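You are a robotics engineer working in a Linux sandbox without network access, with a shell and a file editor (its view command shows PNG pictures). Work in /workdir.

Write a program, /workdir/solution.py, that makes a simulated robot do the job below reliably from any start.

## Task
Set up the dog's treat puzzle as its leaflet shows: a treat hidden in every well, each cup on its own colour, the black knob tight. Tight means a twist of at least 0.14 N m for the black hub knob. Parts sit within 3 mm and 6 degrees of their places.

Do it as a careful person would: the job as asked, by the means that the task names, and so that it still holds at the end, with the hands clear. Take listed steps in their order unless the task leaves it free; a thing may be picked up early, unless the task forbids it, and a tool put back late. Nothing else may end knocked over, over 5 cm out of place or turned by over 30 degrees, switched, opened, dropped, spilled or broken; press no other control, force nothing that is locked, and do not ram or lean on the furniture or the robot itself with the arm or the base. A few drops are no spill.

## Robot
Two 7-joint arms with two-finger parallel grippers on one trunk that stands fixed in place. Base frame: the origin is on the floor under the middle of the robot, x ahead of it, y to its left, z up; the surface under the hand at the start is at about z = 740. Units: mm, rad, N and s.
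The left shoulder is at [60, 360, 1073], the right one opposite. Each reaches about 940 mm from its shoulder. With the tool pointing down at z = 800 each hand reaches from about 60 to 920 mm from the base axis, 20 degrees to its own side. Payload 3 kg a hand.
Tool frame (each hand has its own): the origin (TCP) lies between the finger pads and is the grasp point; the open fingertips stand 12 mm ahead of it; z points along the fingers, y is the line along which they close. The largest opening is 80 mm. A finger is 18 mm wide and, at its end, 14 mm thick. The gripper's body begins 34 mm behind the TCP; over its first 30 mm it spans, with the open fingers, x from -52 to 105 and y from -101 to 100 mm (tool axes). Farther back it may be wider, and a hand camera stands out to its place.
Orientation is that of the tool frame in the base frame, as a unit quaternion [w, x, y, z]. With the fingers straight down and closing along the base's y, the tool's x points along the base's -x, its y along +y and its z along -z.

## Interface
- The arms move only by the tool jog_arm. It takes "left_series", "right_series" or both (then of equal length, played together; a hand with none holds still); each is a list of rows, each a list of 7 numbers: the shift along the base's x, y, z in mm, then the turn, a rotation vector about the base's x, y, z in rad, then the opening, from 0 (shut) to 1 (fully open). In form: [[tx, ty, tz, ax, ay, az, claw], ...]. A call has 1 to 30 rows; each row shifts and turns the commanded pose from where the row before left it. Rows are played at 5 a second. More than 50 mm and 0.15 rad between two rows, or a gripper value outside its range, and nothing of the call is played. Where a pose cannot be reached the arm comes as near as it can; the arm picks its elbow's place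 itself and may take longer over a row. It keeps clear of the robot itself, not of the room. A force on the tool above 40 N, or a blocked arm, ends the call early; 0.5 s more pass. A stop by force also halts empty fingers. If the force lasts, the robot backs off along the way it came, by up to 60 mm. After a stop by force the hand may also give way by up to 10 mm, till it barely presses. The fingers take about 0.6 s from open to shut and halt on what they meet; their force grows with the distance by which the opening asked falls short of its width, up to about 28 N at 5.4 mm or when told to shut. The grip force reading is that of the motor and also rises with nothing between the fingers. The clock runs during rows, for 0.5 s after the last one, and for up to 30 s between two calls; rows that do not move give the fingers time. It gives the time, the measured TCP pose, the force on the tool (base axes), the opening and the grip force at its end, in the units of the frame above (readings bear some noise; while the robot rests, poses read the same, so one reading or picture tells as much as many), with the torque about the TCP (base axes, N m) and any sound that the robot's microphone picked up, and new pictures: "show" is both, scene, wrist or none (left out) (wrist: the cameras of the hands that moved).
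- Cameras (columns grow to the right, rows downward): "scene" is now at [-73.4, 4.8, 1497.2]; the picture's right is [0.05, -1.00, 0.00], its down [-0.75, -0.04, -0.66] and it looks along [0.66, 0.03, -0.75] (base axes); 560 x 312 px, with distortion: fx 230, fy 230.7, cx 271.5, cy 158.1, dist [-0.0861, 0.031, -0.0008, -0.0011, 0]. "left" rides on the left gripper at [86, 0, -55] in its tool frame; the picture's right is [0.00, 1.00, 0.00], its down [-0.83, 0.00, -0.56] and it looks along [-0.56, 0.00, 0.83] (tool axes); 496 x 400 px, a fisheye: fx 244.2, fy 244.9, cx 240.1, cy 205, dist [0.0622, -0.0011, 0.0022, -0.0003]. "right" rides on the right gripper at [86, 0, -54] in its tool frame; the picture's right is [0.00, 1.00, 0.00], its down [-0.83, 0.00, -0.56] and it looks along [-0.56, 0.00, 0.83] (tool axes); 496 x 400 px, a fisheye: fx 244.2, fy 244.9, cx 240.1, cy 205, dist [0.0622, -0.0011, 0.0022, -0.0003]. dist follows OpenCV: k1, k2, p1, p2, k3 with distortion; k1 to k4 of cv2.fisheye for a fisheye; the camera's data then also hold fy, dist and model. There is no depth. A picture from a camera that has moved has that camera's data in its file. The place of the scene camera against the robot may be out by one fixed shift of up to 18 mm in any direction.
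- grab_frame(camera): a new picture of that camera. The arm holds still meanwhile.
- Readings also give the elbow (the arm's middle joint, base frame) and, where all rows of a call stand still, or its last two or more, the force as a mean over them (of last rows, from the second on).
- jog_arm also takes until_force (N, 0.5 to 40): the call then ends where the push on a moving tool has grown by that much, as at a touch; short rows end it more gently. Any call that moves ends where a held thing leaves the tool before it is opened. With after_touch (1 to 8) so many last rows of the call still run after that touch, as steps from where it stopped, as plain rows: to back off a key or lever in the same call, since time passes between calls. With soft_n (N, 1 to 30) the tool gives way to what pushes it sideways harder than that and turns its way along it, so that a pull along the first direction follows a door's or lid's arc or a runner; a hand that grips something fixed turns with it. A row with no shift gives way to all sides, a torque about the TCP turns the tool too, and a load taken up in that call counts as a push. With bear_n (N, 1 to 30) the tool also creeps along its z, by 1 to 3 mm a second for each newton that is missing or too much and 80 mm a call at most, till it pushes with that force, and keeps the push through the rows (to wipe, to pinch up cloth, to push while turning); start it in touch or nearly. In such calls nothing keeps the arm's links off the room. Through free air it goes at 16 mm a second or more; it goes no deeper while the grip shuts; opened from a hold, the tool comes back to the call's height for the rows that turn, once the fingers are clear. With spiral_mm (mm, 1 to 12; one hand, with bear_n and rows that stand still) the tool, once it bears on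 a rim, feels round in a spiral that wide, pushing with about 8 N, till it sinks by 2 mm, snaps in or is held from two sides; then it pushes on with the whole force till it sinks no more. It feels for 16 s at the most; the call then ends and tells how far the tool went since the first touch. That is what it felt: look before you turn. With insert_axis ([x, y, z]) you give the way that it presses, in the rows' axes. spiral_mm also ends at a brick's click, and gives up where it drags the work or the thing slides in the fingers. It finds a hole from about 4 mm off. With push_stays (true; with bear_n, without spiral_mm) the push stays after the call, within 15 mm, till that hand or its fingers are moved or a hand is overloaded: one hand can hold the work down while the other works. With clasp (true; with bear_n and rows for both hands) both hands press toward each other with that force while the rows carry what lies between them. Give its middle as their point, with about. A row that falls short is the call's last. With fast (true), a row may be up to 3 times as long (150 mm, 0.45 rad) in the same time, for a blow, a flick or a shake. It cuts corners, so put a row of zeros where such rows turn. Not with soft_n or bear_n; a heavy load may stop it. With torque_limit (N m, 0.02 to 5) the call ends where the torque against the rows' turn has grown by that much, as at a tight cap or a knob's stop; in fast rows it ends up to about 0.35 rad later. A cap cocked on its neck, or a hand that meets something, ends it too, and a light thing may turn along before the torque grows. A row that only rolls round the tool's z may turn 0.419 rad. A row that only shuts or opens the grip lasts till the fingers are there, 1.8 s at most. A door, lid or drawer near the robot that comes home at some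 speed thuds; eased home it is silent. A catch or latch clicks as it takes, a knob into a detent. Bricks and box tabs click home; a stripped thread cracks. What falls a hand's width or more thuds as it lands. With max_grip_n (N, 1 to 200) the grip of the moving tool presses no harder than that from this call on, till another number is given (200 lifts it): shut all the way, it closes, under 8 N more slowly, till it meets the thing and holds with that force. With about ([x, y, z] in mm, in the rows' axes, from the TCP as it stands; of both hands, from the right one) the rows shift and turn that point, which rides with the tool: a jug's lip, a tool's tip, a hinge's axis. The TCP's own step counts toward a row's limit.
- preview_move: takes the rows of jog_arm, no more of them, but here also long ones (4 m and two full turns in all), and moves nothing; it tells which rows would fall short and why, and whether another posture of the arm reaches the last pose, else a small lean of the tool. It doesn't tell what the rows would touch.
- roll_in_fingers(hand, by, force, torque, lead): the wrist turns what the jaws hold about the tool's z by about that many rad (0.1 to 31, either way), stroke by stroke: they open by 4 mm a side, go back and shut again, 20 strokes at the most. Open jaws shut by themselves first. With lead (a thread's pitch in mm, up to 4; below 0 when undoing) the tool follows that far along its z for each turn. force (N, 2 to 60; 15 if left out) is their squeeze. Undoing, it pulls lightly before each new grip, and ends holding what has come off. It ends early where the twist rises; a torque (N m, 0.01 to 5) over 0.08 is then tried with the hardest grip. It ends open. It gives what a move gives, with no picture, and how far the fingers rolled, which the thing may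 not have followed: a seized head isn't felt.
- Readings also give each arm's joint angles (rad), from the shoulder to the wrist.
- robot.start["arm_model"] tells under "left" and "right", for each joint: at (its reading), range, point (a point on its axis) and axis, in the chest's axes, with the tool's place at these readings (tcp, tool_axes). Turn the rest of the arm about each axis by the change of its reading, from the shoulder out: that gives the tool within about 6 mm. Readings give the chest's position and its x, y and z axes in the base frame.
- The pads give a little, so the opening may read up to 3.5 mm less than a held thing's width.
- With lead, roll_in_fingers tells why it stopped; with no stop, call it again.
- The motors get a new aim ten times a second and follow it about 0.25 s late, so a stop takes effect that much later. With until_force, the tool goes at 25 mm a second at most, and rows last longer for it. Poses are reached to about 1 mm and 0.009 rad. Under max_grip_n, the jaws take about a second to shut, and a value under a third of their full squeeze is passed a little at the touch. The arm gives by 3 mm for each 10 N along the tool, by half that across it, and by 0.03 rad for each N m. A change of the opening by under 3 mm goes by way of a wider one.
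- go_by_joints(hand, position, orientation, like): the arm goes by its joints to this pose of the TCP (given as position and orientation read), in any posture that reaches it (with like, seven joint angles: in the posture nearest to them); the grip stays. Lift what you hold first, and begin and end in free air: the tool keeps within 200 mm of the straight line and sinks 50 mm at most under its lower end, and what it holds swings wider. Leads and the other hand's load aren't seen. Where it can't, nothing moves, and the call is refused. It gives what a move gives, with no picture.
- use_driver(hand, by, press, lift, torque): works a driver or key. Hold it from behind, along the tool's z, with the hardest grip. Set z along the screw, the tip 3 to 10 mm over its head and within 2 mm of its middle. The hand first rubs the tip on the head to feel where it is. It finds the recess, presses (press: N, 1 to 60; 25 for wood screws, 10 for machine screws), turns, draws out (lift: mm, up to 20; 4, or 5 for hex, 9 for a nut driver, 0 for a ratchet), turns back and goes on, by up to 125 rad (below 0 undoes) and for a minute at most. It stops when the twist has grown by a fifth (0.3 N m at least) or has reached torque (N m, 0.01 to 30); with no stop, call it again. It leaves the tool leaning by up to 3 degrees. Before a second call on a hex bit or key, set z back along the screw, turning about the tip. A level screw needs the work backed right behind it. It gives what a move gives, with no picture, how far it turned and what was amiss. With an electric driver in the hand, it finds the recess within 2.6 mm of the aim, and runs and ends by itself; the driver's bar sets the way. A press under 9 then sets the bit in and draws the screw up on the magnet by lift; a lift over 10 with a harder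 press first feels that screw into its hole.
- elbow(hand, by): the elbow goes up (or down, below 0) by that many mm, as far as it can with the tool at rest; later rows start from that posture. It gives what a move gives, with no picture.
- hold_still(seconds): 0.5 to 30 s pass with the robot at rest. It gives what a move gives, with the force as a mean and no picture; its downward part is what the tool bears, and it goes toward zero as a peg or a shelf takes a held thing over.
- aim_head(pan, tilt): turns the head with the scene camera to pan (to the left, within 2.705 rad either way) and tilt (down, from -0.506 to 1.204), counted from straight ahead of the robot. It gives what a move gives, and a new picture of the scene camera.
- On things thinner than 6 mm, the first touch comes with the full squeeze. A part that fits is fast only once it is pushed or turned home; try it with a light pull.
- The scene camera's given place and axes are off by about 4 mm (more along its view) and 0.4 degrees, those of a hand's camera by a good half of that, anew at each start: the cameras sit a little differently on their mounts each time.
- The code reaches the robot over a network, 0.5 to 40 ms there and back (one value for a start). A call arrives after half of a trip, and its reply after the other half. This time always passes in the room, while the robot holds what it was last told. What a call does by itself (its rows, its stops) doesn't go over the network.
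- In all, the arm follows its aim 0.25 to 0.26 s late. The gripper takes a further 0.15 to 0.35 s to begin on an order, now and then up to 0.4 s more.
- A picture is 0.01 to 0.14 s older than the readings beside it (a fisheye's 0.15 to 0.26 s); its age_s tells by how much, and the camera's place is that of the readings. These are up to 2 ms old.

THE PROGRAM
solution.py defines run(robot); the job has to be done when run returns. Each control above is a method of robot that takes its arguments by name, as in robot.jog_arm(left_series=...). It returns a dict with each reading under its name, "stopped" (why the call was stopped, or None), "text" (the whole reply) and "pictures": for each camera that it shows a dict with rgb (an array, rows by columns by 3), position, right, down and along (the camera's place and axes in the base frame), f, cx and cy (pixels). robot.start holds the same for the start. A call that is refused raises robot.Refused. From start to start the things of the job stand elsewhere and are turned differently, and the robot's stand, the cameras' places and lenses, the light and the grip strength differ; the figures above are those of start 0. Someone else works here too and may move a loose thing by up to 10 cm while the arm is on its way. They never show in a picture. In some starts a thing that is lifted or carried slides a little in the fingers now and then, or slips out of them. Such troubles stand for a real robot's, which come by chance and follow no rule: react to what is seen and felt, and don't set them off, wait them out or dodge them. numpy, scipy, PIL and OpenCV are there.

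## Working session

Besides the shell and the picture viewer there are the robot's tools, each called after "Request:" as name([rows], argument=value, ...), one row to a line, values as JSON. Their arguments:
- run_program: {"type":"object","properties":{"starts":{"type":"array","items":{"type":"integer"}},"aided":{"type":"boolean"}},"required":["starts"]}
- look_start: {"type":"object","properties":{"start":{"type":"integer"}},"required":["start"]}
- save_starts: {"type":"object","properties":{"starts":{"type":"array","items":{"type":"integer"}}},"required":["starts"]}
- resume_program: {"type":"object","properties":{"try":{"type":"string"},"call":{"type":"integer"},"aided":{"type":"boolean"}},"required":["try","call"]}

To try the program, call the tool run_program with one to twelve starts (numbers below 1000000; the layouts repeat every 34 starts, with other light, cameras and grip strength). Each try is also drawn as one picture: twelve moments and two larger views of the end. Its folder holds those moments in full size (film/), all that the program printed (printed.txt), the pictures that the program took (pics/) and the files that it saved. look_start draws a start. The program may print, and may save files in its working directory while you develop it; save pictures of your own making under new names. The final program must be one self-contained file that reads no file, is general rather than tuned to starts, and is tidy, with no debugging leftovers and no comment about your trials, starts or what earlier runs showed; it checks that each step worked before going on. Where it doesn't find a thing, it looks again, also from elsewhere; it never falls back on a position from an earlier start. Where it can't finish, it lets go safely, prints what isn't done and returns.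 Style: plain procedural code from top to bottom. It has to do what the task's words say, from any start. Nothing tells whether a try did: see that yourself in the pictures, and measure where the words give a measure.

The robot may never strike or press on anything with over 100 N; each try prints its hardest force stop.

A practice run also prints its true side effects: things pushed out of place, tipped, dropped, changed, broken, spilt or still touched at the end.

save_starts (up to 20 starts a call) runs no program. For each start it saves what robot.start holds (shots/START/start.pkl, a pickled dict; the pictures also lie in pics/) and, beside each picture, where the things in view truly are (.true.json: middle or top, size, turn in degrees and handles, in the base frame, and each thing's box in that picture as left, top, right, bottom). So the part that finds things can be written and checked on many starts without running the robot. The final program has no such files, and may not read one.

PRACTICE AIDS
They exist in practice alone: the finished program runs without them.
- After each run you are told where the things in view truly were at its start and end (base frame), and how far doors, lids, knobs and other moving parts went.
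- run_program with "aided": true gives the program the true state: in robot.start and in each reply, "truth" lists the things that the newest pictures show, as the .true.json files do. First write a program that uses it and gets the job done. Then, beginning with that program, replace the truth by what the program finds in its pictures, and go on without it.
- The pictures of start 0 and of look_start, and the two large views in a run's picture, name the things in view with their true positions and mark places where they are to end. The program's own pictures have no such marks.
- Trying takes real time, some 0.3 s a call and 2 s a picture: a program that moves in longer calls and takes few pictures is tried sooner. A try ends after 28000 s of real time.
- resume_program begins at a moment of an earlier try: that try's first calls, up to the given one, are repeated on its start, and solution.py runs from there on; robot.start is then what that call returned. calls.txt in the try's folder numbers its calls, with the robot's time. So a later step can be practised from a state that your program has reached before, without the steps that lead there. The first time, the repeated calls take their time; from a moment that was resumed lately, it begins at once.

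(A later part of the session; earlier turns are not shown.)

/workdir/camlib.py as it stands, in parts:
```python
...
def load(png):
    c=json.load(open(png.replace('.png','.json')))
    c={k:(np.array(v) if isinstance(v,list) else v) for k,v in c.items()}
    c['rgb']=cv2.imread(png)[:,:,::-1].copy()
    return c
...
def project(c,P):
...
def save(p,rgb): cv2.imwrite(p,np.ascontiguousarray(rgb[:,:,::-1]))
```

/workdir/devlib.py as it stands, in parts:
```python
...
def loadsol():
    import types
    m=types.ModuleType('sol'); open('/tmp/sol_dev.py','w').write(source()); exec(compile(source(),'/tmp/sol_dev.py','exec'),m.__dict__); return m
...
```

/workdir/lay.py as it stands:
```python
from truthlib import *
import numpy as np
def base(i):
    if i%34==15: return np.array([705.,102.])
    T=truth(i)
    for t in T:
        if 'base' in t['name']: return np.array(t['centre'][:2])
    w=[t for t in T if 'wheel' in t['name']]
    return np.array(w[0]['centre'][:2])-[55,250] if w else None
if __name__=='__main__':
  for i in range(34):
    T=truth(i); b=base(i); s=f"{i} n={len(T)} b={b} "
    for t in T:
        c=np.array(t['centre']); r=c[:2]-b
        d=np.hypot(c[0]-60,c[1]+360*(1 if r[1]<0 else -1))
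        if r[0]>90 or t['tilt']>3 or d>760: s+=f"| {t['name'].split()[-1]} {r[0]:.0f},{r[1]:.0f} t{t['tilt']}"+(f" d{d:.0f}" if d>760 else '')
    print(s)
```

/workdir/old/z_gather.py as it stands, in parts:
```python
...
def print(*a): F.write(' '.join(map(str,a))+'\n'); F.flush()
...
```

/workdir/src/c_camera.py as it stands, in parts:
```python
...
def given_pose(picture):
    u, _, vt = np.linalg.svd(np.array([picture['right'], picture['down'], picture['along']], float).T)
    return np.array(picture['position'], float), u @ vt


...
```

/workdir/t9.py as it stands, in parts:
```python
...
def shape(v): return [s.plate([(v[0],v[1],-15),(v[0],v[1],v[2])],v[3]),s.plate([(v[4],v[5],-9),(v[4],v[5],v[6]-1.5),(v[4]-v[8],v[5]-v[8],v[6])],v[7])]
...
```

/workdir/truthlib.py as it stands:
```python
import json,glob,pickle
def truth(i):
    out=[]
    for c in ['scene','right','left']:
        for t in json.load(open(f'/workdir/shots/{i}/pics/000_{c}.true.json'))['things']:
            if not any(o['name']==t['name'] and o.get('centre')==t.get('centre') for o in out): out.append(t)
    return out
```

Request:
run_program(starts=[312,313,314,315,316,317,318,319,320,321,322,323], aided=false)

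```text
start 312: the program ran to its end; ended at 1137 s after 781 calls; force stops 0; side effects: none; picture: runs/040_start312/film.png
truly, at the start (base frame, mm): liver treat middle [472.0, -76.0, 748.0], turned -40.0 degrees; liver treat middle [519.0, -15.0, 748.0], turned 179.0 degrees; liver treat middle [502.0, 122.0, 748.0], turned -47.0 degrees; liver treat middle [592.0, -270.0, 757.0], turned 79.0 degrees; liver treat middle [562.0, -18.0, 757.0], turned 86.0 degrees; liver treat middle [608.0, 172.0, 757.0], turned 130.0 degrees; liver treat middle [611.0, -33.0, 757.0], turned -165.0 degrees; red hiding cup middle [820.0, -203.0, 766.0], turned -90.0 degrees; yellow hiding cup middle [820.0, -278.0, 766.0], turned -90.0 degrees; green hiding cup middle [610.0, -218.0, 766.0], turned 4.0 degrees; orange sliding cover middle [685.0, 217.0, 764.0], turned -90.0 degrees; white locking peg middle [573.0, -317.0, 771.0], turned -91.0 degrees; orange sliding cover middle [518.0, 198.0, 755.0], turned 87.0 degrees; white locking peg middle [878.0, -331.0, 771.0], turned 160.0 degrees; purple spinner wheel middle [810.0, 252.0, 759.0], turned -90.0 degrees; black hub knob middle [504.0, -227.0, 749.0], turned -10.0 degrees
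truly, at the end (base frame, mm): liver treat middle [685.0, -31.0, 767.0], turned -41.0 degrees; liver treat middle [684.0, 36.0, 767.0], turned 95.0 degrees; red hiding cup middle [686.0, 36.0, 793.0], turned -30.0 degrees; yellow hiding cup middle [684.0, -32.0, 793.0], turned -75.0 degrees; green hiding cup middle [829.0, 2.0, 793.0], turned 64.0 degrees; orange sliding cover middle [805.0, 97.0, 791.0], turned -90.0 degrees; white locking peg middle [767.0, -93.0, 782.0], turned -136.0 degrees; orange sliding cover middle [805.0, -92.0, 791.0], turned -90.0 degrees; white locking peg middle [767.0, 97.0, 782.0], turned 131.0 degrees; purple spinner wheel middle [754.0, 2.0, 786.0], turned -91.0 degrees; black hub knob middle [754.0, 2.0, 806.0], turned 36.0 degrees
The puzzle is set up.

start 313: the program ran to its end; ended at 1188 s after 896 calls; force stops 0; side effects: none; picture: runs/040_start313/film.png
truly, at the start (base frame, mm): liver treat middle [482.0, 161.0, 757.0], turned -109.0 degrees; liver treat middle [510.0, -245.0, 757.0], turned -114.0 degrees; liver treat middle [449.0, -148.0, 752.0], turned 151.0 degrees; liver treat middle [301.0, 47.0, 748.0], turned 10.0 degrees; liver treat middle [389.0, -23.0, 748.0], turned -106.0 degrees; liver treat middle [375.0, -219.0, 748.0], turned 20.0 degrees; liver treat middle [392.0, -175.0, 748.0], turned -83.0 degrees; red hiding cup middle [720.0, -253.0, 766.0], turned -90.0 degrees; yellow hiding cup middle [852.0, -384.0, 757.0], turned 126.0 degrees; green hiding cup middle [720.0, -403.0, 766.0], turned -90.0 degrees; orange sliding cover middle [805.0, 238.0, 761.0], turned 149.0 degrees; white locking peg middle [519.0, -344.0, 771.0], turned -28.0 degrees; orange sliding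 cover middle [361.0, 95.0, 755.0], turned 79.0 degrees; white locking peg middle [504.0, -124.0, 771.0], turned 15.0 degrees; purple spinner wheel middle [710.0, 202.0, 759.0], turned -90.0 degrees; black hub knob middle [469.0, -355.0, 757.0], turned -24.0 degrees
truly, at the end (base frame, mm): liver treat middle [584.0, -16.0, 767.0], turned -21.0 degrees; liver treat middle [584.0, -83.0, 767.0], turned 20.0 degrees; liver treat middle [729.0, -50.0, 767.0], turned -83.0 degrees; red hiding cup middle [583.0, -15.0, 793.0], turned -30.0 degrees; yellow hiding cup middle [584.0, -82.0, 793.0], turned 172.0 degrees; green hiding cup middle [730.0, -49.0, 793.0], turned -105.0 degrees; orange sliding cover middle [705.0, -144.0, 791.0], turned 90.0 degrees; white locking peg middle [666.0, -143.0, 782.0], turned -43.0 degrees; orange sliding cover middle [704.0, 46.0, 791.0], turned -90.0 degrees; white locking peg middle [666.0, 47.0, 782.0], turned -31.0 degrees; purple spinner wheel middle [654.0, -49.0, 786.0], turned -90.0 degrees; black hub knob middle [654.0, -49.0, 806.0], turned 9.0 degrees
The puzzle is set up.

start 314: the program ran to its end; ended at 1102 s after 825 calls; force stops 0; side effects: none; picture: runs/040_start314/film.png
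truly, at the start (base frame, mm): liver treat middle [414.0, 29.0, 748.0], turned -53.0 degrees; liver treat middle [546.0, 100.0, 757.0], turned 68.0 degrees; liver treat middle [546.0, 48.0, 757.0], turned 151.0 degrees; liver treat middle [478.0, -7.0, 748.0], turned 152.0 degrees; liver treat middle [481.0, -54.0, 748.0], turned -72.0 degrees; liver treat middle [500.0, 123.0, 752.0], turned 72.0 degrees; liver treat middle [437.0, 125.0, 748.0], turned -24.0 degrees; red hiding cup middle [850.0, -236.0, 763.0], turned 115.0 degrees; yellow hiding cup middle [770.0, -228.0, 766.0], turned -90.0 degrees; green hiding cup middle [856.0, -329.0, 762.0], turned -124.0 degrees; orange sliding cover middle [635.0, 267.0, 764.0], turned -90.0 degrees; white locking peg middle [561.0, -235.0, 771.0], turned -17.0 degrees; orange sliding cover middle [516.0, 330.0, 764.0], turned 99.0 degrees; white locking peg middle [499.0, -225.0, 762.0], turned -24.0 degrees; purple spinner wheel middle [760.0, 302.0, 759.0], turned -90.0 degrees; black hub knob middle [555.0, -139.0, 757.0], turned 77.0 degrees
truly, at the end (base frame, mm): liver treat middle [777.0, 51.0, 767.0], turned -101.0 degrees; liver treat middle [635.0, 88.0, 767.0], turned -25.0 degrees; red hiding cup middle [633.0, 86.0, 793.0], turned -126.0 degrees; yellow hiding cup middle [634.0, 18.0, 793.0], turned -90.0 degrees; green hiding cup middle [779.0, 52.0, 793.0], turned -94.0 degrees; orange sliding cover middle [754.0, 147.0, 791.0], turned -90.0 degrees; white locking peg middle [716.0, 147.0, 782.0], turned 42.0 degrees; orange sliding cover middle [754.0, -43.0, 791.0], turned 90.0 degrees; white locking peg middle [715.0, -43.0, 782.0], turned 51.0 degrees; purple spinner wheel middle [704.0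, 53.0, 786.0], turned -90.0 degrees; black hub knob middle [704.0, 52.0, 806.0], turned 86.0 degrees
The puzzle is set up.

start 315: the program ran to its end; ended at 1255 s after 927 calls; force stops 0; side effects: none; picture: runs/040_start315/film.png
truly, at the start (base frame, mm): liver treat middle [595.0, 101.0, 757.0], turned 61.0 degrees; liver treat middle [461.0, 140.0, 748.0], turned 90.0 degrees; liver treat middle [576.0, 171.0, 757.0], turned 92.0 degrees; liver treat middle [545.0, -7.0, 748.0], turned 41.0 degrees; liver treat middle [508.0, 146.0, 748.0], turned -5.0 degrees; liver treat middle [547.0, 44.0, 751.0], turned -90.0 degrees; liver treat middle [614.0, -27.0, 757.0], turned -58.0 degrees; red hiding cup middle [903.0, -182.0, 763.0], turned 73.0 degrees; yellow hiding cup middle [592.0, -167.0, 766.0], turned -92.0 degrees; green hiding cup middle [820.0, -203.0, 766.0], turned -90.0 degrees; orange sliding cover middle [537.0, 278.0, 760.0], turned -52.0 degrees; white locking peg middle [579.0, -115.0, 771.0], turned -105.0 degrees; orange sliding cover middle [545.0, 349.0, 761.0], turned -80.0 degrees; white locking peg middle [725.0, -133.0, 771.0], turned -90.0 degrees; purple spinner wheel middle [810.0, 402.0, 759.0], turned -90.0 degrees; black hub knob middle [545.0, -65.0, 749.0], turned 119.0 degrees
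truly, at the end (base frame, mm): red hiding cup middle [684.0, 187.0, 793.0], turned 58.0 degrees; yellow hiding cup middle [683.0, 118.0, 793.0], turned -127.0 degrees; green hiding cup middle [830.0, 152.0, 793.0], turned -31.0 degrees; orange sliding cover middle [804.0, 247.0, 791.0], turned 90.0 degrees; white locking peg middle [765.0, 57.0, 782.0], turned -45.0 degrees; orange sliding cover middle [803.0, 57.0, 791.0], turned -90.0 degrees; white locking peg middle [766.0, 246.0, 782.0], turned -45.0 degrees; purple spinner wheel middle [753.0, 152.0, 786.0], turned -91.0 degrees; black hub knob middle [753.0, 152.0, 806.0], turned 55.0 degrees
The puzzle is set up.

start 316: the program ran to its end; ended at 1254 s after 901 calls; force stops 0; side effects: none; picture: runs/040_start316/film.png
truly, at the start (base frame, mm): liver treat middle [487.0, 149.0, 757.0], turned 78.0 degrees; liver treat middle [444.0, 224.0, 751.0], turned 88.0 degrees; liver treat middle [435.0, 107.0, 748.0], turned -26.0 degrees; liver treat middle [442.0, 56.0, 751.0], turned -87.0 degrees; liver treat middle [518.0, -189.0, 757.0], turned 55.0 degrees; liver treat middle [448.0, -126.0, 748.0], turned -91.0 degrees; liver treat middle [505.0, -80.0, 757.0], turned -90.0 degrees; red hiding cup middle [720.0, -53.0, 766.0], turned -90.0 degrees; yellow hiding cup middle [887.0, -125.0, 757.0], turned -147.0 degrees; green hiding cup middle [886.0, -229.0, 757.0], turned -111.0 degrees; orange sliding cover middle [490.0, 427.0, 764.0], turned -60.0 degrees; white locking peg middle [463.0, -52.0, 771.0], turned -90.0 degrees; orange sliding cover middle [481.0, 313.0, 764.0], turned -85.0 degrees; white locking peg middle [507.0, -40.0, 771.0], turned 4.0 degrees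; purple spinner wheel middle [710.0, 402.0, 759.0], turned -90.0 degrees; black hub knob middle [332.0, 30.0, 749.0], turned -177.0 degrees
truly, at the end (base frame, mm): red hiding cup middle [582.0, 185.0, 793.0], turned -32.0 degrees; yellow hiding cup middle [583.0, 117.0, 793.0], turned -131.0 degrees; green hiding cup middle [728.0, 150.0, 793.0], turned -95.0 degrees; orange sliding cover middle [703.0, 56.0, 791.0], turned -90.0 degrees; white locking peg middle [664.0, 56.0, 782.0], turned -31.0 degrees; orange sliding cover middle [703.0, 245.0, 791.0], turned -90.0 degrees; white locking peg middle [664.0, 246.0, 782.0], turned 124.0 degrees; purple spinner wheel middle [653.0, 151.0, 786.0], turned -90.0 degrees; black hub knob middle [653.0, 151.0, 806.0], turned -142.0 degrees
The puzzle is set up.

start 317: the program ran to its end; ended at 1150 s after 818 calls; force stops 0; side effects: none; picture: runs/040_start317/film.png
truly, at the start (base frame, mm): liver treat middle [497.0, 156.0, 751.0], turned -91.0 degrees; liver treat middle [523.0, 113.0, 757.0], turned 141.0 degrees; liver treat middle [479.0, -153.0, 748.0], turned 176.0 degrees; liver treat middle [453.0, 149.0, 748.0], turned -65.0 degrees; liver treat middle [428.0, 31.0, 748.0], turned 132.0 degrees; liver treat middle [520.0, 55.0, 757.0], turned -158.0 degrees; liver treat middle [550.0, -121.0, 757.0], turned -94.0 degrees; red hiding cup middle [497.0, -237.0, 763.0], turned -156.0 degrees; yellow hiding cup middle [854.0, -352.0, 763.0], turned -162.0 degrees; green hiding cup middle [850.0, -248.0, 763.0], turned 96.0 degrees; orange sliding cover middle [519.0, -30.0, 764.0], turned 35.0 degrees; white locking peg middle [846.0, -417.0, 762.0], turned 52.0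 degrees; orange sliding cover middle [635.0, 297.0, 764.0], turned -90.0 degrees; white locking peg middle [568.0, -193.0, 771.0], turned -110.0 degrees; purple spinner wheel middle [760.0, 252.0, 759.0], turned -90.0 degrees; black hub knob middle [435.0, -172.0, 749.0], turned -174.0 degrees
truly, at the end (base frame, mm): liver treat middle [782.0, 2.0, 767.0], turned 22.0 degrees; liver treat middle [635.0, 35.0, 767.0], turned -80.0 degrees; liver treat middle [636.0, -33.0, 767.0], turned 116.0 degrees; red hiding cup middle [635.0, 36.0, 793.0], turned -94.0 degrees; yellow hiding cup middle [635.0, -33.0, 793.0], turned -104.0 degrees; green hiding cup middle [781.0, 1.0, 793.0], turned 115.0 degrees; orange sliding cover middle [755.0, 96.0, 791.0], turned -90.0 degrees; white locking peg middle [717.0, -94.0, 782.0], turned 7.0 degrees; orange sliding cover middle [755.0, -93.0, 791.0], turned -90.0 degrees; white locking peg middle [716.0, 98.0, 782.0], turned -56.0 degrees; purple spinner wheel middle [704.0, 1.0, 786.0], turned -90.0 degrees; black hub knob middle [705.0, 2.0, 806.0], turned -157.0 degrees
The puzzle is set up.

start 318: the program ran to its end; ended at 1035 s after 757 calls; force stops 0; side effects: none; picture: runs/040_start318/film.png
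truly, at the start (base frame, mm): liver treat middle [514.0, 55.0, 757.0], turned 174.0 degrees; liver treat middle [556.0, 55.0, 757.0], turned -61.0 degrees; liver treat middle [444.0, 76.0, 748.0], turned 140.0 degrees; liver treat middle [450.0, 146.0, 748.0], turned 168.0 degrees; liver treat middle [527.0, -220.0, 757.0], turned 90.0 degrees; liver treat middle [563.0, -303.0, 757.0], turned 120.0 degrees; liver treat middle [468.0, -163.0, 748.0], turned -14.0 degrees; red hiding cup middle [770.0, -203.0, 766.0], turned -90.0 degrees; yellow hiding cup middle [900.0, -305.0, 757.0], turned 63.0 degrees; green hiding cup middle [513.0, -286.0, 766.0], turned 1.0 degrees; orange sliding cover middle [428.0, -1.0, 755.0], turned -155.0 degrees; white locking peg middle [675.0, -213.0, 771.0], turned -90.0 degrees; orange sliding cover middle [503.0, 267.0, 762.0], turned -177.0 degrees; white locking peg middle [545.0, -73.0, 771.0], turned 61.0 degrees; purple spinner wheel middle [760.0, 252.0, 759.0], turned -90.0 degrees; black hub knob middle [408.0, -133.0, 749.0], turned -46.0 degrees
truly, at the end (base frame, mm): liver treat middle [635.0, -32.0, 767.0], turned 153.0 degrees; liver treat middle [636.0, 37.0, 767.0], turned 179.0 degrees; red hiding cup middle [635.0, 36.0, 793.0], turned -30.0 degrees; yellow hiding cup middle [634.0, -32.0, 793.0], turned 93.0 degrees; green hiding cup middle [780.0, 3.0, 793.0], turned 61.0 degrees; orange sliding cover middle [755.0, -93.0, 791.0], turned 90.0 degrees; white locking peg middle [717.0, -92.0, 782.0], turned -120.0 degrees; orange sliding cover middle [755.0, 98.0, 791.0], turned 90.0 degrees; white locking peg middle [716.0, 97.0, 782.0], turned 121.0 degrees; purple spinner wheel middle [705.0,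 2.0, 786.0], turned -91.0 degrees; black hub knob middle [705.0, 3.0, 806.0], turned -16.0 degrees
The puzzle is set up.

start 319: the program ran to its end; ended at 1125 s after 819 calls; force stops 0; side effects: none; picture: runs/040_start319/film.png
truly, at the start (base frame, mm): liver treat middle [557.0, 328.0, 757.0], turned 3.0 degrees; liver treat middle [561.0, 121.0, 757.0], turned 157.0 degrees; liver treat middle [543.0, 194.0, 757.0], turned 66.0 degrees; liver treat middle [496.0, -84.0, 748.0], turned 139.0 degrees; liver treat middle [431.0, -19.0, 748.0], turned -121.0 degrees; liver treat middle [494.0, -145.0, 748.0], turned -55.0 degrees; liver treat middle [475.0, -4.0, 748.0], turned 172.0 degrees; red hiding cup middle [770.0, -203.0, 766.0], turned -90.0 degrees; yellow hiding cup middle [856.0, -362.0, 762.0], turned -140.0 degrees; green hiding cup middle [858.0, -288.0, 762.0], turned -154.0 degrees; orange sliding cover middle [542.0, 245.0, 764.0], turned -88.0 degrees; white locking peg middle [511.0, -286.0, 771.0], turned 10.0 degrees; orange sliding cover middle [486.0, 87.0, 760.0], turned 144.0 degrees; white locking peg middle [498.0, -238.0, 762.0], turned 164.0 degrees; purple spinner wheel middle [760.0, 252.0, 759.0], turned -90.0 degrees; black hub knob middle [547.0, -201.0, 757.0], turned 2.0 degrees
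truly, at the end (base frame, mm): liver treat middle [634.0, 37.0, 767.0], turned -27.0 degrees; liver treat middle [635.0, -32.0, 767.0], turned -136.0 degrees; liver treat middle [779.0, 3.0, 767.0], turned -10.0 degrees; red hiding cup middle [635.0, 35.0, 793.0], turned -30.0 degrees; yellow hiding cup middle [633.0, -32.0, 793.0], turned -81.0 degrees; green hiding cup middle [779.0, 2.0, 793.0], turned -166.0 degrees; orange sliding cover middle [754.0, -93.0, 791.0], turned -90.0 degrees; white locking peg middle [716.0, -93.0, 782.0], turned -19.0 degrees; orange sliding cover middle [754.0, 97.0, 791.0], turned -90.0 degrees; white locking peg middle [716.0, 97.0, 782.0], turned -91.0 degrees; purple spinner wheel middle [704.0, 3.0, 786.0], turned -91.0 degrees; black hub knob middle [704.0, 2.0, 806.0], turned 17.0 degrees
The puzzle is set up.

start 320: the program ran to its end; ended at 1350 s after 930 calls; force stops 0; side effects: none; picture: runs/040_start320/film.png
truly, at the start (base frame, mm): liver treat middle [561.0, 250.0, 757.0], turned 85.0 degrees; liver treat middle [856.0, 312.0, 751.0], turned 90.0 degrees; liver treat middle [554.0, 44.0, 757.0], turned 65.0 degrees; liver treat middle [428.0, 166.0, 748.0], turned -39.0 degrees; liver treat middle [547.0, -215.0, 757.0], turned -62.0 degrees; liver treat middle [467.0, 84.0, 748.0], turned -156.0 degrees; liver treat middle [562.0, -38.0, 757.0], turned 176.0 degrees; red hiding cup middle [424.0, -67.0, 757.0], turned -42.0 degrees; yellow hiding cup middle [770.0, -228.0, 766.0], turned -90.0 degrees; green hiding cup middle [850.0, -320.0, 763.0], turned 68.0 degrees; orange sliding cover middle [488.0, 221.0, 760.0], turned -24.0 degrees; white locking peg middle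 [523.0, -256.0, 771.0], turned -94.0 degrees; orange sliding cover middle [503.0, 322.0, 762.0], turned 150.0 degrees; white locking peg middle [871.0, -210.0, 751.0], turned 94.0 degrees; purple spinner wheel middle [760.0, 302.0, 759.0], turned -90.0 degrees; black hub knob middle [500.0, -70.0, 754.0], turned -69.0 degrees
truly, at the end (base frame, mm): liver treat middle [636.0, 86.0, 767.0], turned -42.0 degrees; liver treat middle [633.0, 18.0, 767.0], turned -39.0 degrees; liver treat middle [778.0, 50.0, 767.0], turned -31.0 degrees; red hiding cup middle [635.0, 85.0, 793.0], turned -12.0 degrees; yellow hiding cup middle [635.0, 17.0, 793.0], turned -90.0 degrees; green hiding cup middle [780.0, 51.0, 793.0], turned 97.0 degrees; orange sliding cover middle [754.0, 146.0, 791.0], turned 90.0 degrees; white locking peg middle [715.0, 147.0, 782.0], turned -19.0 degrees; orange sliding cover middle [755.0, -44.0, 791.0], turned -90.0 degrees; white locking peg middle [716.0, -43.0, 782.0], turned 108.0 degrees; purple spinner wheel middle [704.0, 52.0, 786.0], turned -90.0 degrees; black hub knob middle [704.0, 52.0, 806.0], turned -126.0 degrees
The puzzle is set up.

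start 321: the program ran to its end; ended at 1087 s after 805 calls; force stops 0; side effects: none; picture: runs/040_start321/film.png
truly, at the start (base frame, mm): liver treat middle [441.0, 121.0, 748.0], turned -99.0 degrees; liver treat middle [534.0, 333.0, 757.0], turned -137.0 degrees; liver treat middle [558.0, -114.0, 757.0], turned -65.0 degrees; liver treat middle [459.0, -28.0, 748.0], turned -121.0 degrees; liver treat middle [573.0, -217.0, 757.0], turned -82.0 degrees; liver treat middle [496.0, -176.0, 748.0], turned 24.0 degrees; liver treat middle [471.0, 54.0, 748.0], turned -124.0 degrees; red hiding cup middle [770.0, -103.0, 766.0], turned -90.0 degrees; yellow hiding cup middle [921.0, -208.0, 757.0], turned 95.0 degrees; green hiding cup middle [854.0, -164.0, 763.0], turned 167.0 degrees; orange sliding cover middle [395.0, 265.0, 755.0], turned -158.0 degrees; white locking peg middle [675.0, -113.0, 771.0], turned -90.0 degrees; orange sliding cover middle [635.0, 397.0, 764.0], turned -90.0 degrees; white locking peg middle [520.0, -222.0, 771.0], turned 45.0 degrees; purple spinner wheel middle [502.0, 213.0, 758.0], turned -156.0 degrees; black hub knob middle [500.0, -111.0, 754.0], turned 50.0 degrees
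truly, at the end (base frame, mm): red hiding cup middle [635.0, 137.0, 793.0], turned -31.0 degrees; yellow hiding cup middle [635.0, 69.0, 793.0], turned 140.0 degrees; green hiding cup middle [780.0, 101.0, 793.0], turned -174.0 degrees; orange sliding cover middle [754.0, 7.0, 791.0], turned -90.0 degrees; white locking peg middle [716.0, 196.0, 782.0], turned -30.0 degrees; orange sliding cover middle [755.0, 196.0, 791.0], turned -90.0 degrees; white locking peg middle [715.0, 7.0, 782.0], turned 104.0 degrees; purple spinner wheel middle [704.0, 102.0, 786.0], turned -90.0 degrees; black hub knob middle [704.0, 102.0, 806.0], turned 155.0 degrees
The puzzle is set up.

start 322: the program ran to its end; ended at 1116 s after 827 calls; force stops 0; side effects: none; picture: runs/040_start322/film.png
truly, at the start (base frame, mm): liver treat middle [483.0, -8.0, 757.0], turned 25.0 degrees; liver treat middle [375.0, 60.0, 748.0], turned -152.0 degrees; liver treat middle [480.0, 363.0, 757.0], turned 108.0 degrees; liver treat middle [445.0, 182.0, 748.0], turned 84.0 degrees; liver treat middle [386.0, 106.0, 748.0], turned 67.0 degrees; liver treat middle [498.0, -234.0, 757.0], turned -3.0 degrees; liver treat middle [444.0, -130.0, 748.0], turned -129.0 degrees; red hiding cup middle [720.0, -153.0, 766.0], turned -90.0 degrees; yellow hiding cup middle [720.0, -228.0, 766.0], turned -90.0 degrees; green hiding cup middle [805.0, -267.0, 762.0], turned -127.0 degrees; orange sliding cover middle [585.0, 267.0, 764.0], turned -90.0 degrees; white locking peg middle [407.0, -21.0, 762.0], turned 150.0 degrees; orange sliding cover middle [406.0, 265.0, 755.0], turned 25.0 degrees; white locking peg middle [625.0, -233.0, 771.0], turned -90.0 degrees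; purple spinner wheel middle [710.0, 302.0, 759.0], turned -90.0 degrees; black hub knob middle [439.0, -74.0, 749.0], turned -141.0 degrees
truly, at the end (base frame, mm): red hiding cup middle [585.0, 86.0, 793.0], turned -30.0 degrees; yellow hiding cup middle [584.0, 17.0, 793.0], turned -91.0 degrees; green hiding cup middle [729.0, 51.0, 793.0], turned -116.0 degrees; orange sliding cover middle [704.0, 147.0, 791.0], turned -90.0 degrees; white locking peg middle [665.0, 147.0, 782.0], turned -120.0 degrees; orange sliding cover middle [703.0, -42.0, 791.0], turned 90.0 degrees; white locking peg middle [665.0, -43.0, 782.0], turned -120.0 degrees; purple spinner wheel middle [653.0, 52.0, 786.0], turned -91.0 degrees; black hub knob middle [653.0, 52.0, 806.0], turned -48.0 degrees
The puzzle is set up.

start 323: the program ran to its end; ended at 1065 s after 823 calls; force stops 0; side effects: none; picture: runs/040_start323/film.png
truly, at the start (base frame, mm): liver treat middle [487.0, 216.0, 757.0], turned 60.0 degrees; liver treat middle [414.0, -25.0, 748.0], turned 65.0 degrees; liver treat middle [505.0, 262.0, 757.0], turned 111.0 degrees; liver treat middle [481.0, -130.0, 757.0], turned -47.0 degrees; liver treat middle [491.0, 15.0, 757.0], turned 160.0 degrees; liver treat middle [474.0, 79.0, 757.0], turned -56.0 degrees; liver treat middle [423.0, 111.0, 748.0], turned 29.0 degrees; red hiding cup middle [720.0, -203.0, 766.0], turned -90.0 degrees; yellow hiding cup middle [807.0, -269.0, 762.0], turned 78.0 degrees; green hiding cup middle [788.0, -333.0, 766.0], turned 177.0 degrees; orange sliding cover middle [340.0, 65.0, 755.0], turned -90.0 degrees; white locking peg middle [398.0, -82.0, 762.0], turned -79.0 degrees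; orange sliding cover middle [585.0, 297.0, 764.0], turned -90.0 degrees; white locking peg middle [476.0, -315.0, 771.0], turned -95.0 degrees; purple spinner wheel middle [710.0, 252.0, 759.0], turned -90.0 degrees; black hub knob middle [489.0, -218.0, 757.0], turned -179.0 degrees
truly, at the end (base frame, mm): liver treat middle [726.0, 2.0, 767.0], turned 30.0 degrees; liver treat middle [583.0, 35.0, 767.0], turned 83.0 degrees; liver treat middle [585.0, -32.0, 767.0], turned 13.0 degrees; red hiding cup middle [584.0, 36.0, 793.0], turned -30.0 degrees; yellow hiding cup middle [584.0, -32.0, 793.0], turned 120.0 degrees; green hiding cup middle [729.0, 2.0, 793.0], turned 162.0 degrees; orange sliding cover middle [703.0, -94.0, 791.0], turned -90.0 degrees; white locking peg middle [666.0, 97.0, 782.0], turned -4.0 degrees; orange sliding cover middle [703.0, 96.0, 791.0], turned -90.0 degrees; white locking peg middle [665.0, -94.0, 782.0], turned -109.0 degrees; purple spinner wheel middle [653.0, 2.0, 786.0], turned -90.0 degrees; black hub knob middle [653.0, 2.0, 806.0], turned -174.0 degrees
The puzzle is set up.
```

```bash
cd /workdir; export OMP_NUM_THREADS=1; cat > ver.py <<'EOF'
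import numpy as np, devlib, glob, json, sys, cv2
from PIL import Image
from lay import base
m=devlib.loadsol()
def top(p,b,z=-2):
    cells=np.stack([*np.mgrid[110:-110:-1,135:-135:-1],np.full((220,270),z)],-1)+b
    return cv2.remap(p['rgb'],m.project(p,cells).astype(np.float32),None,cv2.INTER_LINEAR)
def brown(im,w):
    r,c=int(110-w[0]),int(135-w[1]); q=np.median(im[r-4:r+5,c-4:c+5].reshape(-1,3).astype(float),0)+4
    return 1.35<q[0]/q[1]<2.6 and q[0]>1.25*q[2] and q[2]>0.55*q[1] and q[0]<175
out=[]
for d in sorted(glob.glob(f'runs/{sys.argv[1]}_*')):
    n=int(d.split('start')[1]); b=np.r_[base(n%34),776.]; best=None
    for f in sorted((f for f in glob.glob(d+'/pics/*.png') if 'scene' not in f),key=lambda f:int(f.split('/')[-1].split('_')[0])):
        p=json.load(open(f[:-3]+'json')); p['pose']=m.given_pose(p)
        if np.linalg.norm((p['pose'][0]-b)[:2])>260: continue
        p['rgb']=np.array(Image.open(f).convert('RGB')); im=top(p,b); k=sum(brown(im,w) for w in m.WELLS)
        if best is None or k>=best[0]: best=k,im,f.split('/')[-1]
    print(n,best[0],best[2],end='; '); im=best[1].copy(); cv2.putText(im,str(n),(4,14),0,0.5,(255,255,0),2); out.append(im)
while len(out)%4: out.append(out[0]*0)
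Image.fromarray(np.vstack([np.hstack(out[i:i+4]) for i in range(0,len(out),4)])).save('view/v.png')
EOF
python3 ver.py 040
```

```text
312 6 316_right.png; 313 6 482_right.png; 314 7 425_left.png; 315 7 433_left.png; 316 7 492_left.png; 317 6 498_left.png; 318 7 400_right.png; 319 7 403_left.png; 320 7 468_left.png; 321 7 391_left.png; 322 6 599_right.png; 323 6 412_right.png; 
```

View /workdir/view/v.png

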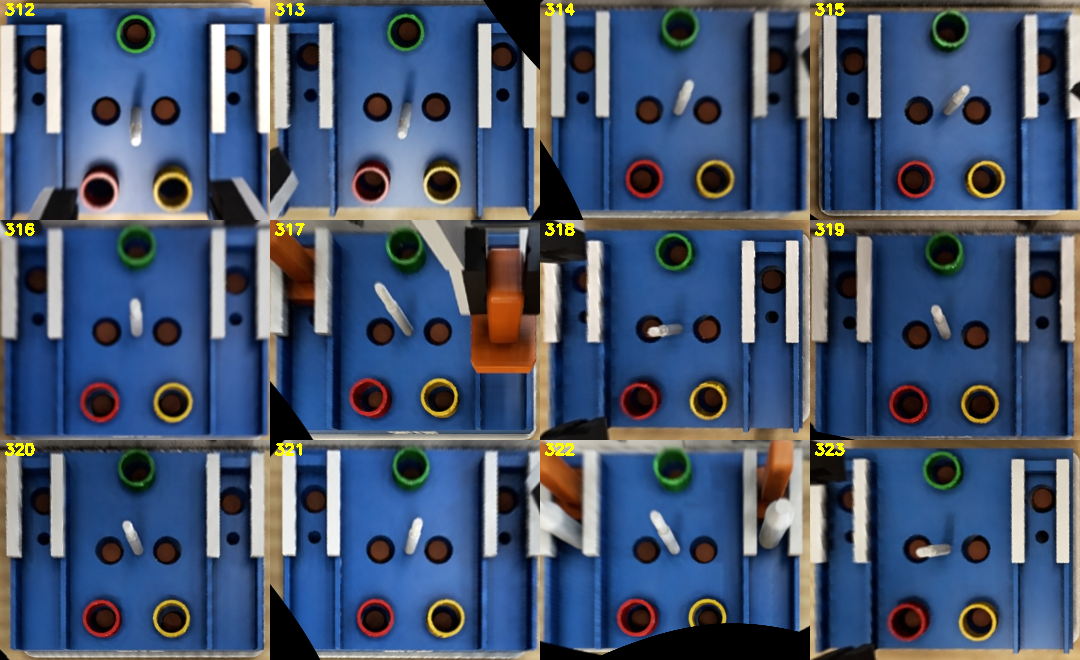

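```bash
cd /workdir; export OMP_NUM_THREADS=1; cat > ver2.py <<'EOF'
import numpy as np, devlib, glob, json, sys, cv2
from PIL import Image
from lay import base
m=devlib.loadsol()
G=np.stack([*np.mgrid[22:-22:-.7,22:-22:-.7]],-1); G=np.concatenate([G,np.full(G.shape[:2]+(1,),-2.)],-1); R=np.linalg.norm(G[...,:2],axis=-1)
def brown(im):
    q=im.astype(float)+4; return (q[...,0]>1.3*q[...,1])&(q[...,0]<2.3*q[...,1])&(q[...,0]>1.25*q[...,2])&(q[...,2]>0.55*q[...,1])
rows=[]
for d in sorted(glob.glob(f'runs/{sys.argv[1]}_*')):
    n=int(d.split('start')[1]); b=np.r_[base(n%34),776.]; best=[(-9,None)]*7
    for f in sorted((f for f in glob.glob(d+'/pics/*.png') if 'scene' not in f),key=lambda f:int(f.split('/')[-1].split('_')[0])):
        p=json.load(open(f[:-3]+'json')); p['pose']=m.given_pose(p)
        if np.linalg.norm((p['pose'][0]-b)[:2])>260: continue
        rgb=np.array(Image.open(f).convert('RGB'))
        for k,w in enumerate(m.WELLS):
            at=b+[*w,0]; v=p['pose'][0]-at; im=cv2.remap(rgb,m.project(p,G+at).astype(np.float32),None,cv2.INTER_LINEAR); B=brown(im)
            s=B[R<8].mean()-2*B[R>20].mean()+2*v[2]/np.linalg.norm(v)
            if s>best[k][0]: best[k]=s,im
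    lab=np.zeros_like(best[0][1]); cv2.putText(lab,str(n),(4,36),0,0.7,(255,255,0),2); rows.append(np.hstack([lab]+[x[1] for x in best]))
if len(rows)%2: rows.append(rows[0]*0)
h=len(rows)//2; Image.fromarray(np.hstack([np.vstack(rows[:h]),np.vstack(rows[h:])])).save('view/v.png')
EOF
python3 ver2.py 040
```

```text
(no output)
```

View /workdir/view/v.png

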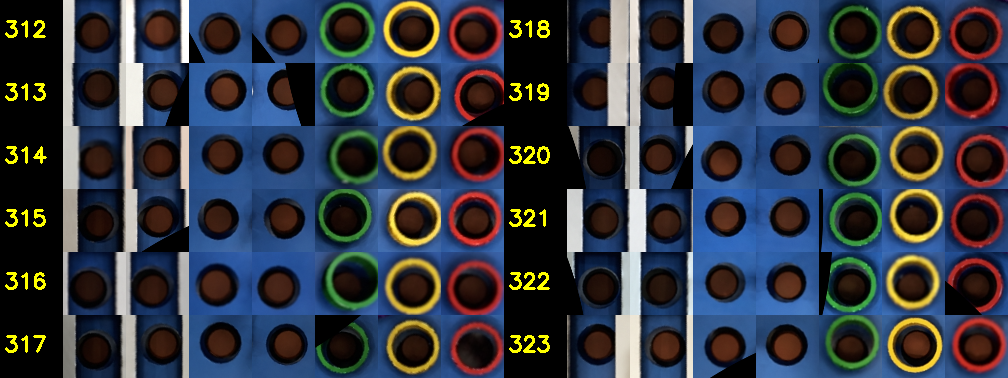

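View /workdir/runs/040_start320/film.png

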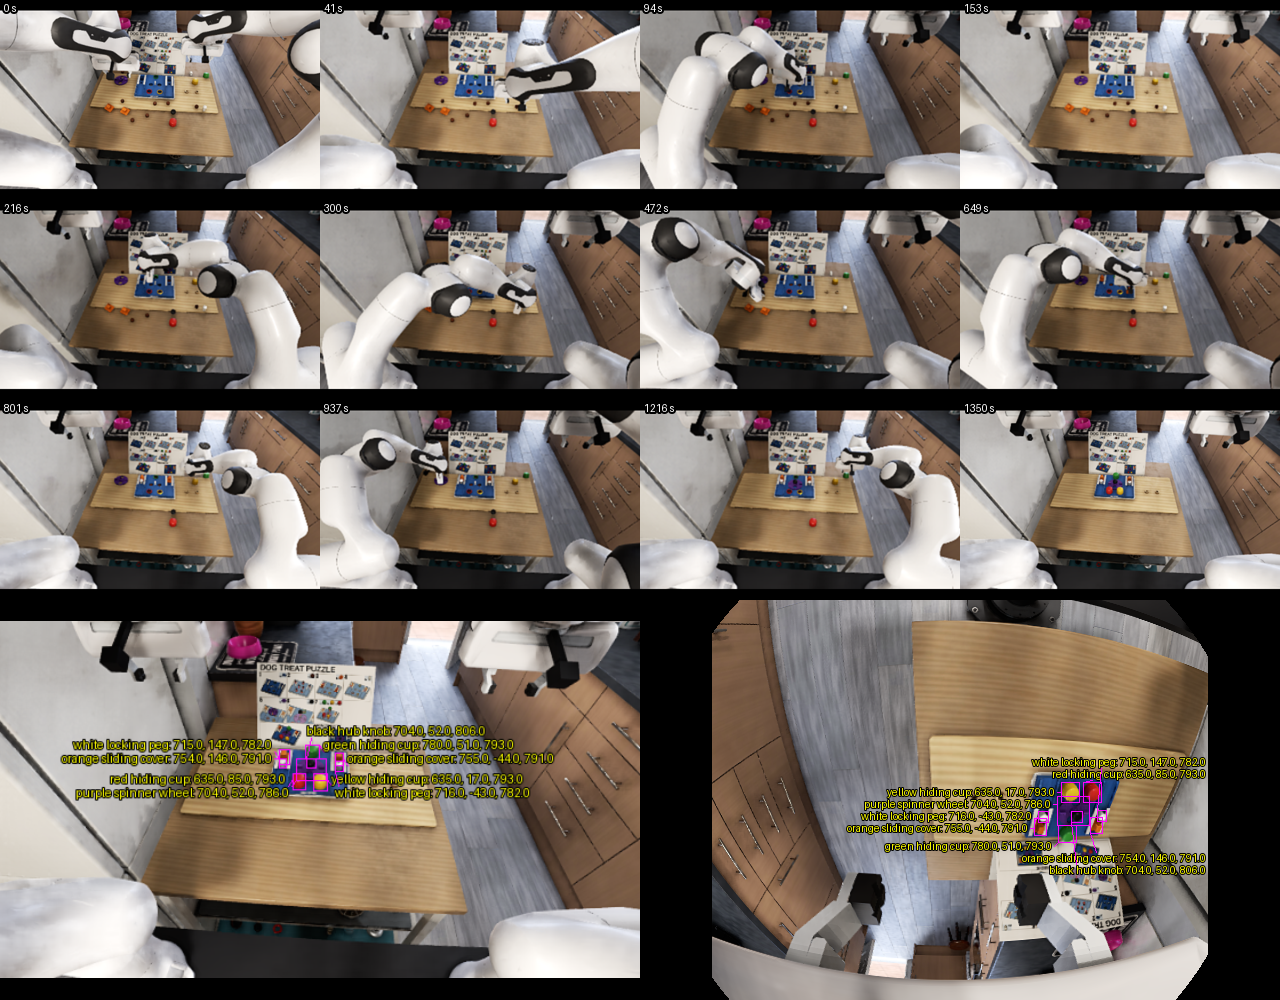

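```bash
cd /workdir; cat > slips.py <<'EOF'
import glob,sys,re,json,os,numpy as np
from lay import base
C=dict(jog_arm='j',preview_move='p',grab_frame='G',go_by_joints='B',roll_in_fingers='R')
for d in sorted(glob.glob(f'runs/{sys.argv[1]}_*')):
    s=''.join(C.get(l.split()[3],'?') for l in open(d+'/calls.txt')); G=[m.start() for m in re.finditer('G',s)]
    F=sorted((f for f in glob.glob(d+'/pics/*.png') if '/000_' not in f and 'scene' not in f),key=lambda f:int(f.split('/')[-1].split('_')[0]))
    act=[len(re.match('j*',s[g+1:])[0])>=4 for g in G]; lone=[]; pairs=0; k=0
    while k<len(G):
        if act[k] and k+1<len(G) and act[k+1]: pairs+=1; k+=2
        else:
            if act[k]: lone.append((G[k]+1,os.path.basename(F[k])[:-4] if F else ''))
            k+=1
    log=[l.split()[1] for l in open(d+'/log.txt') if 'look_for_lost' in l and '->' not in l] if os.path.exists(d+'/log.txt') else ''
    print(d[5:],'pick+put pairs',pairs,'lone',lone,log)
EOF
python3 slips.py 039; python3 slips.py 028; python3 slips.py 040
```

```text
039_start300 pick+put pairs 18 lone [(280, '')] ['#302']
039_start301 pick+put pairs 16 lone [(566, '')] []
039_start302 pick+put pairs 16 lone [] []
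039_start303 pick+put pairs 16 lone [(214, ''), (318, '')] ['#222', '#345']
039_start304 pick+put pairs 17 lone [] []
039_start305 pick+put pairs 17 lone [(80, '')] []
039_start306 pick+put pairs 17 lone [] []
039_start307 pick+put pairs 18 lone [] []
039_start308 pick+put pairs 17 lone [] []
039_start309 pick+put pairs 16 lone [] []
039_start310 pick+put pairs 17 lone [] []
039_start311 pick+put pairs 17 lone [(653, '')] []
028_start272 pick+put pairs 17 lone [] []
028_start274 pick+put pairs 17 lone [] []
028_start275 pick+put pairs 16 lone [] []
028_start277 pick+put pairs 17 lone [(208, '')] []
028_start278 pick+put pairs 16 lone [(499, '')] []
028_start280 pick+put pairs 16 lone [] []
028_start281 pick+put pairs 18 lone [(163, '')] ['#174']
028_start282 pick+put pairs 19 lone [] []
028_start283 pick+put pairs 17 lone [(80, '')] []
028_start284 pick+put pairs 16 lone [] []
028_start285 pick+put pairs 16 lone [] []
028_start287 pick+put pairs 16 lone [(619, ''), (704, '')] []
040_start312 pick+put pairs 16 lone [] 
040_start313 pick+put pairs 16 lone [(96, '114_right')] 
040_start314 pick+put pairs 16 lone [] 
040_start315 pick+put pairs 18 lone [(808, '862_left')] 
040_start316 pick+put pairs 18 lone [] 
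040_start317 pick+put pairs 17 lone [] 
040_start318 pick+put pairs 16 lone [] 
040_start319 pick+put pairs 16 lone [(381, '419_left')] 
040_start320 pick+put pairs 19 lone [] 
040_start321 pick+put pairs 16 lone [] 
040_start322 pick+put pairs 16 lone [(577, '622_left')] 
040_start323 pick+put pairs 16 lone [] 
```

```bash
cd /workdir && md5sum solution.py && wc solution.py && cat slips.py && ls runs | tail -30
```

```text
f5cccf678291e4858bb35942842606fb  solution.py
 1873 11443 87126 solution.py
import glob,sys,re,json,os,numpy as np
from lay import base
C=dict(jog_arm='j',preview_move='p',grab_frame='G',go_by_joints='B',roll_in_fingers='R')
for d in sorted(glob.glob(f'runs/{sys.argv[1]}_*')):
    s=''.join(C.get(l.split()[3],'?') for l in open(d+'/calls.txt')); G=[m.start() for m in re.finditer('G',s)]
    F=sorted((f for f in glob.glob(d+'/pics/*.png') if '/000_' not in f and 'scene' not in f),key=lambda f:int(f.split('/')[-1].split('_')[0]))
    act=[len(re.match('j*',s[g+1:])[0])>=4 for g in G]; lone=[]; pairs=0; k=0
    while k<len(G):
        if act[k] and k+1<len(G) and act[k+1]: pairs+=1; k+=2
        else:
            if act[k]: lone.append((G[k]+1,os.path.basename(F[k])[:-4] if F else ''))
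            k+=1
    log=[l.split()[1] for l in open(d+'/log.txt') if 'look_for_lost' in l and '->' not in l] if os.path.exists(d+'/log.txt') else ''
    print(d[5:],'pick+put pairs',pairs,'lone',lone,log)
038_start17
038_start19
038_start22
038_start26
038_start27
038_start33
039_start300
039_start301
039_start302
039_start303
039_start304
039_start305
039_start306
039_start307
039_start308
039_start309
039_start310
039_start311
040_start312
040_start313
040_start314
040_start315
040_start316
040_start317
040_start318
040_start319
040_start320
040_start321
040_start322
040_start323
```

```bash
cd /workdir && python3 slips.py 040 && cat > cand.py <<'E'
import sys,glob,cv2,numpy as np
rows=[]
for a in sys.argv[1:]:
    d,n=a.split(':'); n=int(n)
    F=sorted((f for f in glob.glob(f'runs/{d}/pics/*.png') if 'scene' not in f),key=lambda f:int(f.split('/')[-1].split('_')[0]))
    i=[k for k,f in enumerate(F) if int(f.split('/')[-1].split('_')[0])==n][0]
    r=[]
    for f in (F[i:i+4]+[F[-1]]*4)[:4]:
        im=cv2.imread(f); cv2.putText(im,d[-3:]+' '+f.split('/')[-1],(5,20),0,0.6,(0,0,255),2); r.append(im)
    rows.append(np.hstack(r))
cv2.imwrite('view/v.png',np.vstack(rows))
E
python3 cand.py 040_start313:114 040_start315:862 040_start319:419 040_start322:622
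```

```text
040_start312 pick+put pairs 16 lone [] 
040_start313 pick+put pairs 16 lone [(96, '114_right')] 
040_start314 pick+put pairs 16 lone [] 
040_start315 pick+put pairs 18 lone [(808, '862_left')] 
040_start316 pick+put pairs 18 lone [] 
040_start317 pick+put pairs 17 lone [] 
040_start318 pick+put pairs 16 lone [] 
040_start319 pick+put pairs 16 lone [(381, '419_left')] 
040_start320 pick+put pairs 19 lone [] 
040_start321 pick+put pairs 16 lone [] 
040_start322 pick+put pairs 16 lone [(577, '622_left')] 
040_start323 pick+put pairs 16 lone [] 
```

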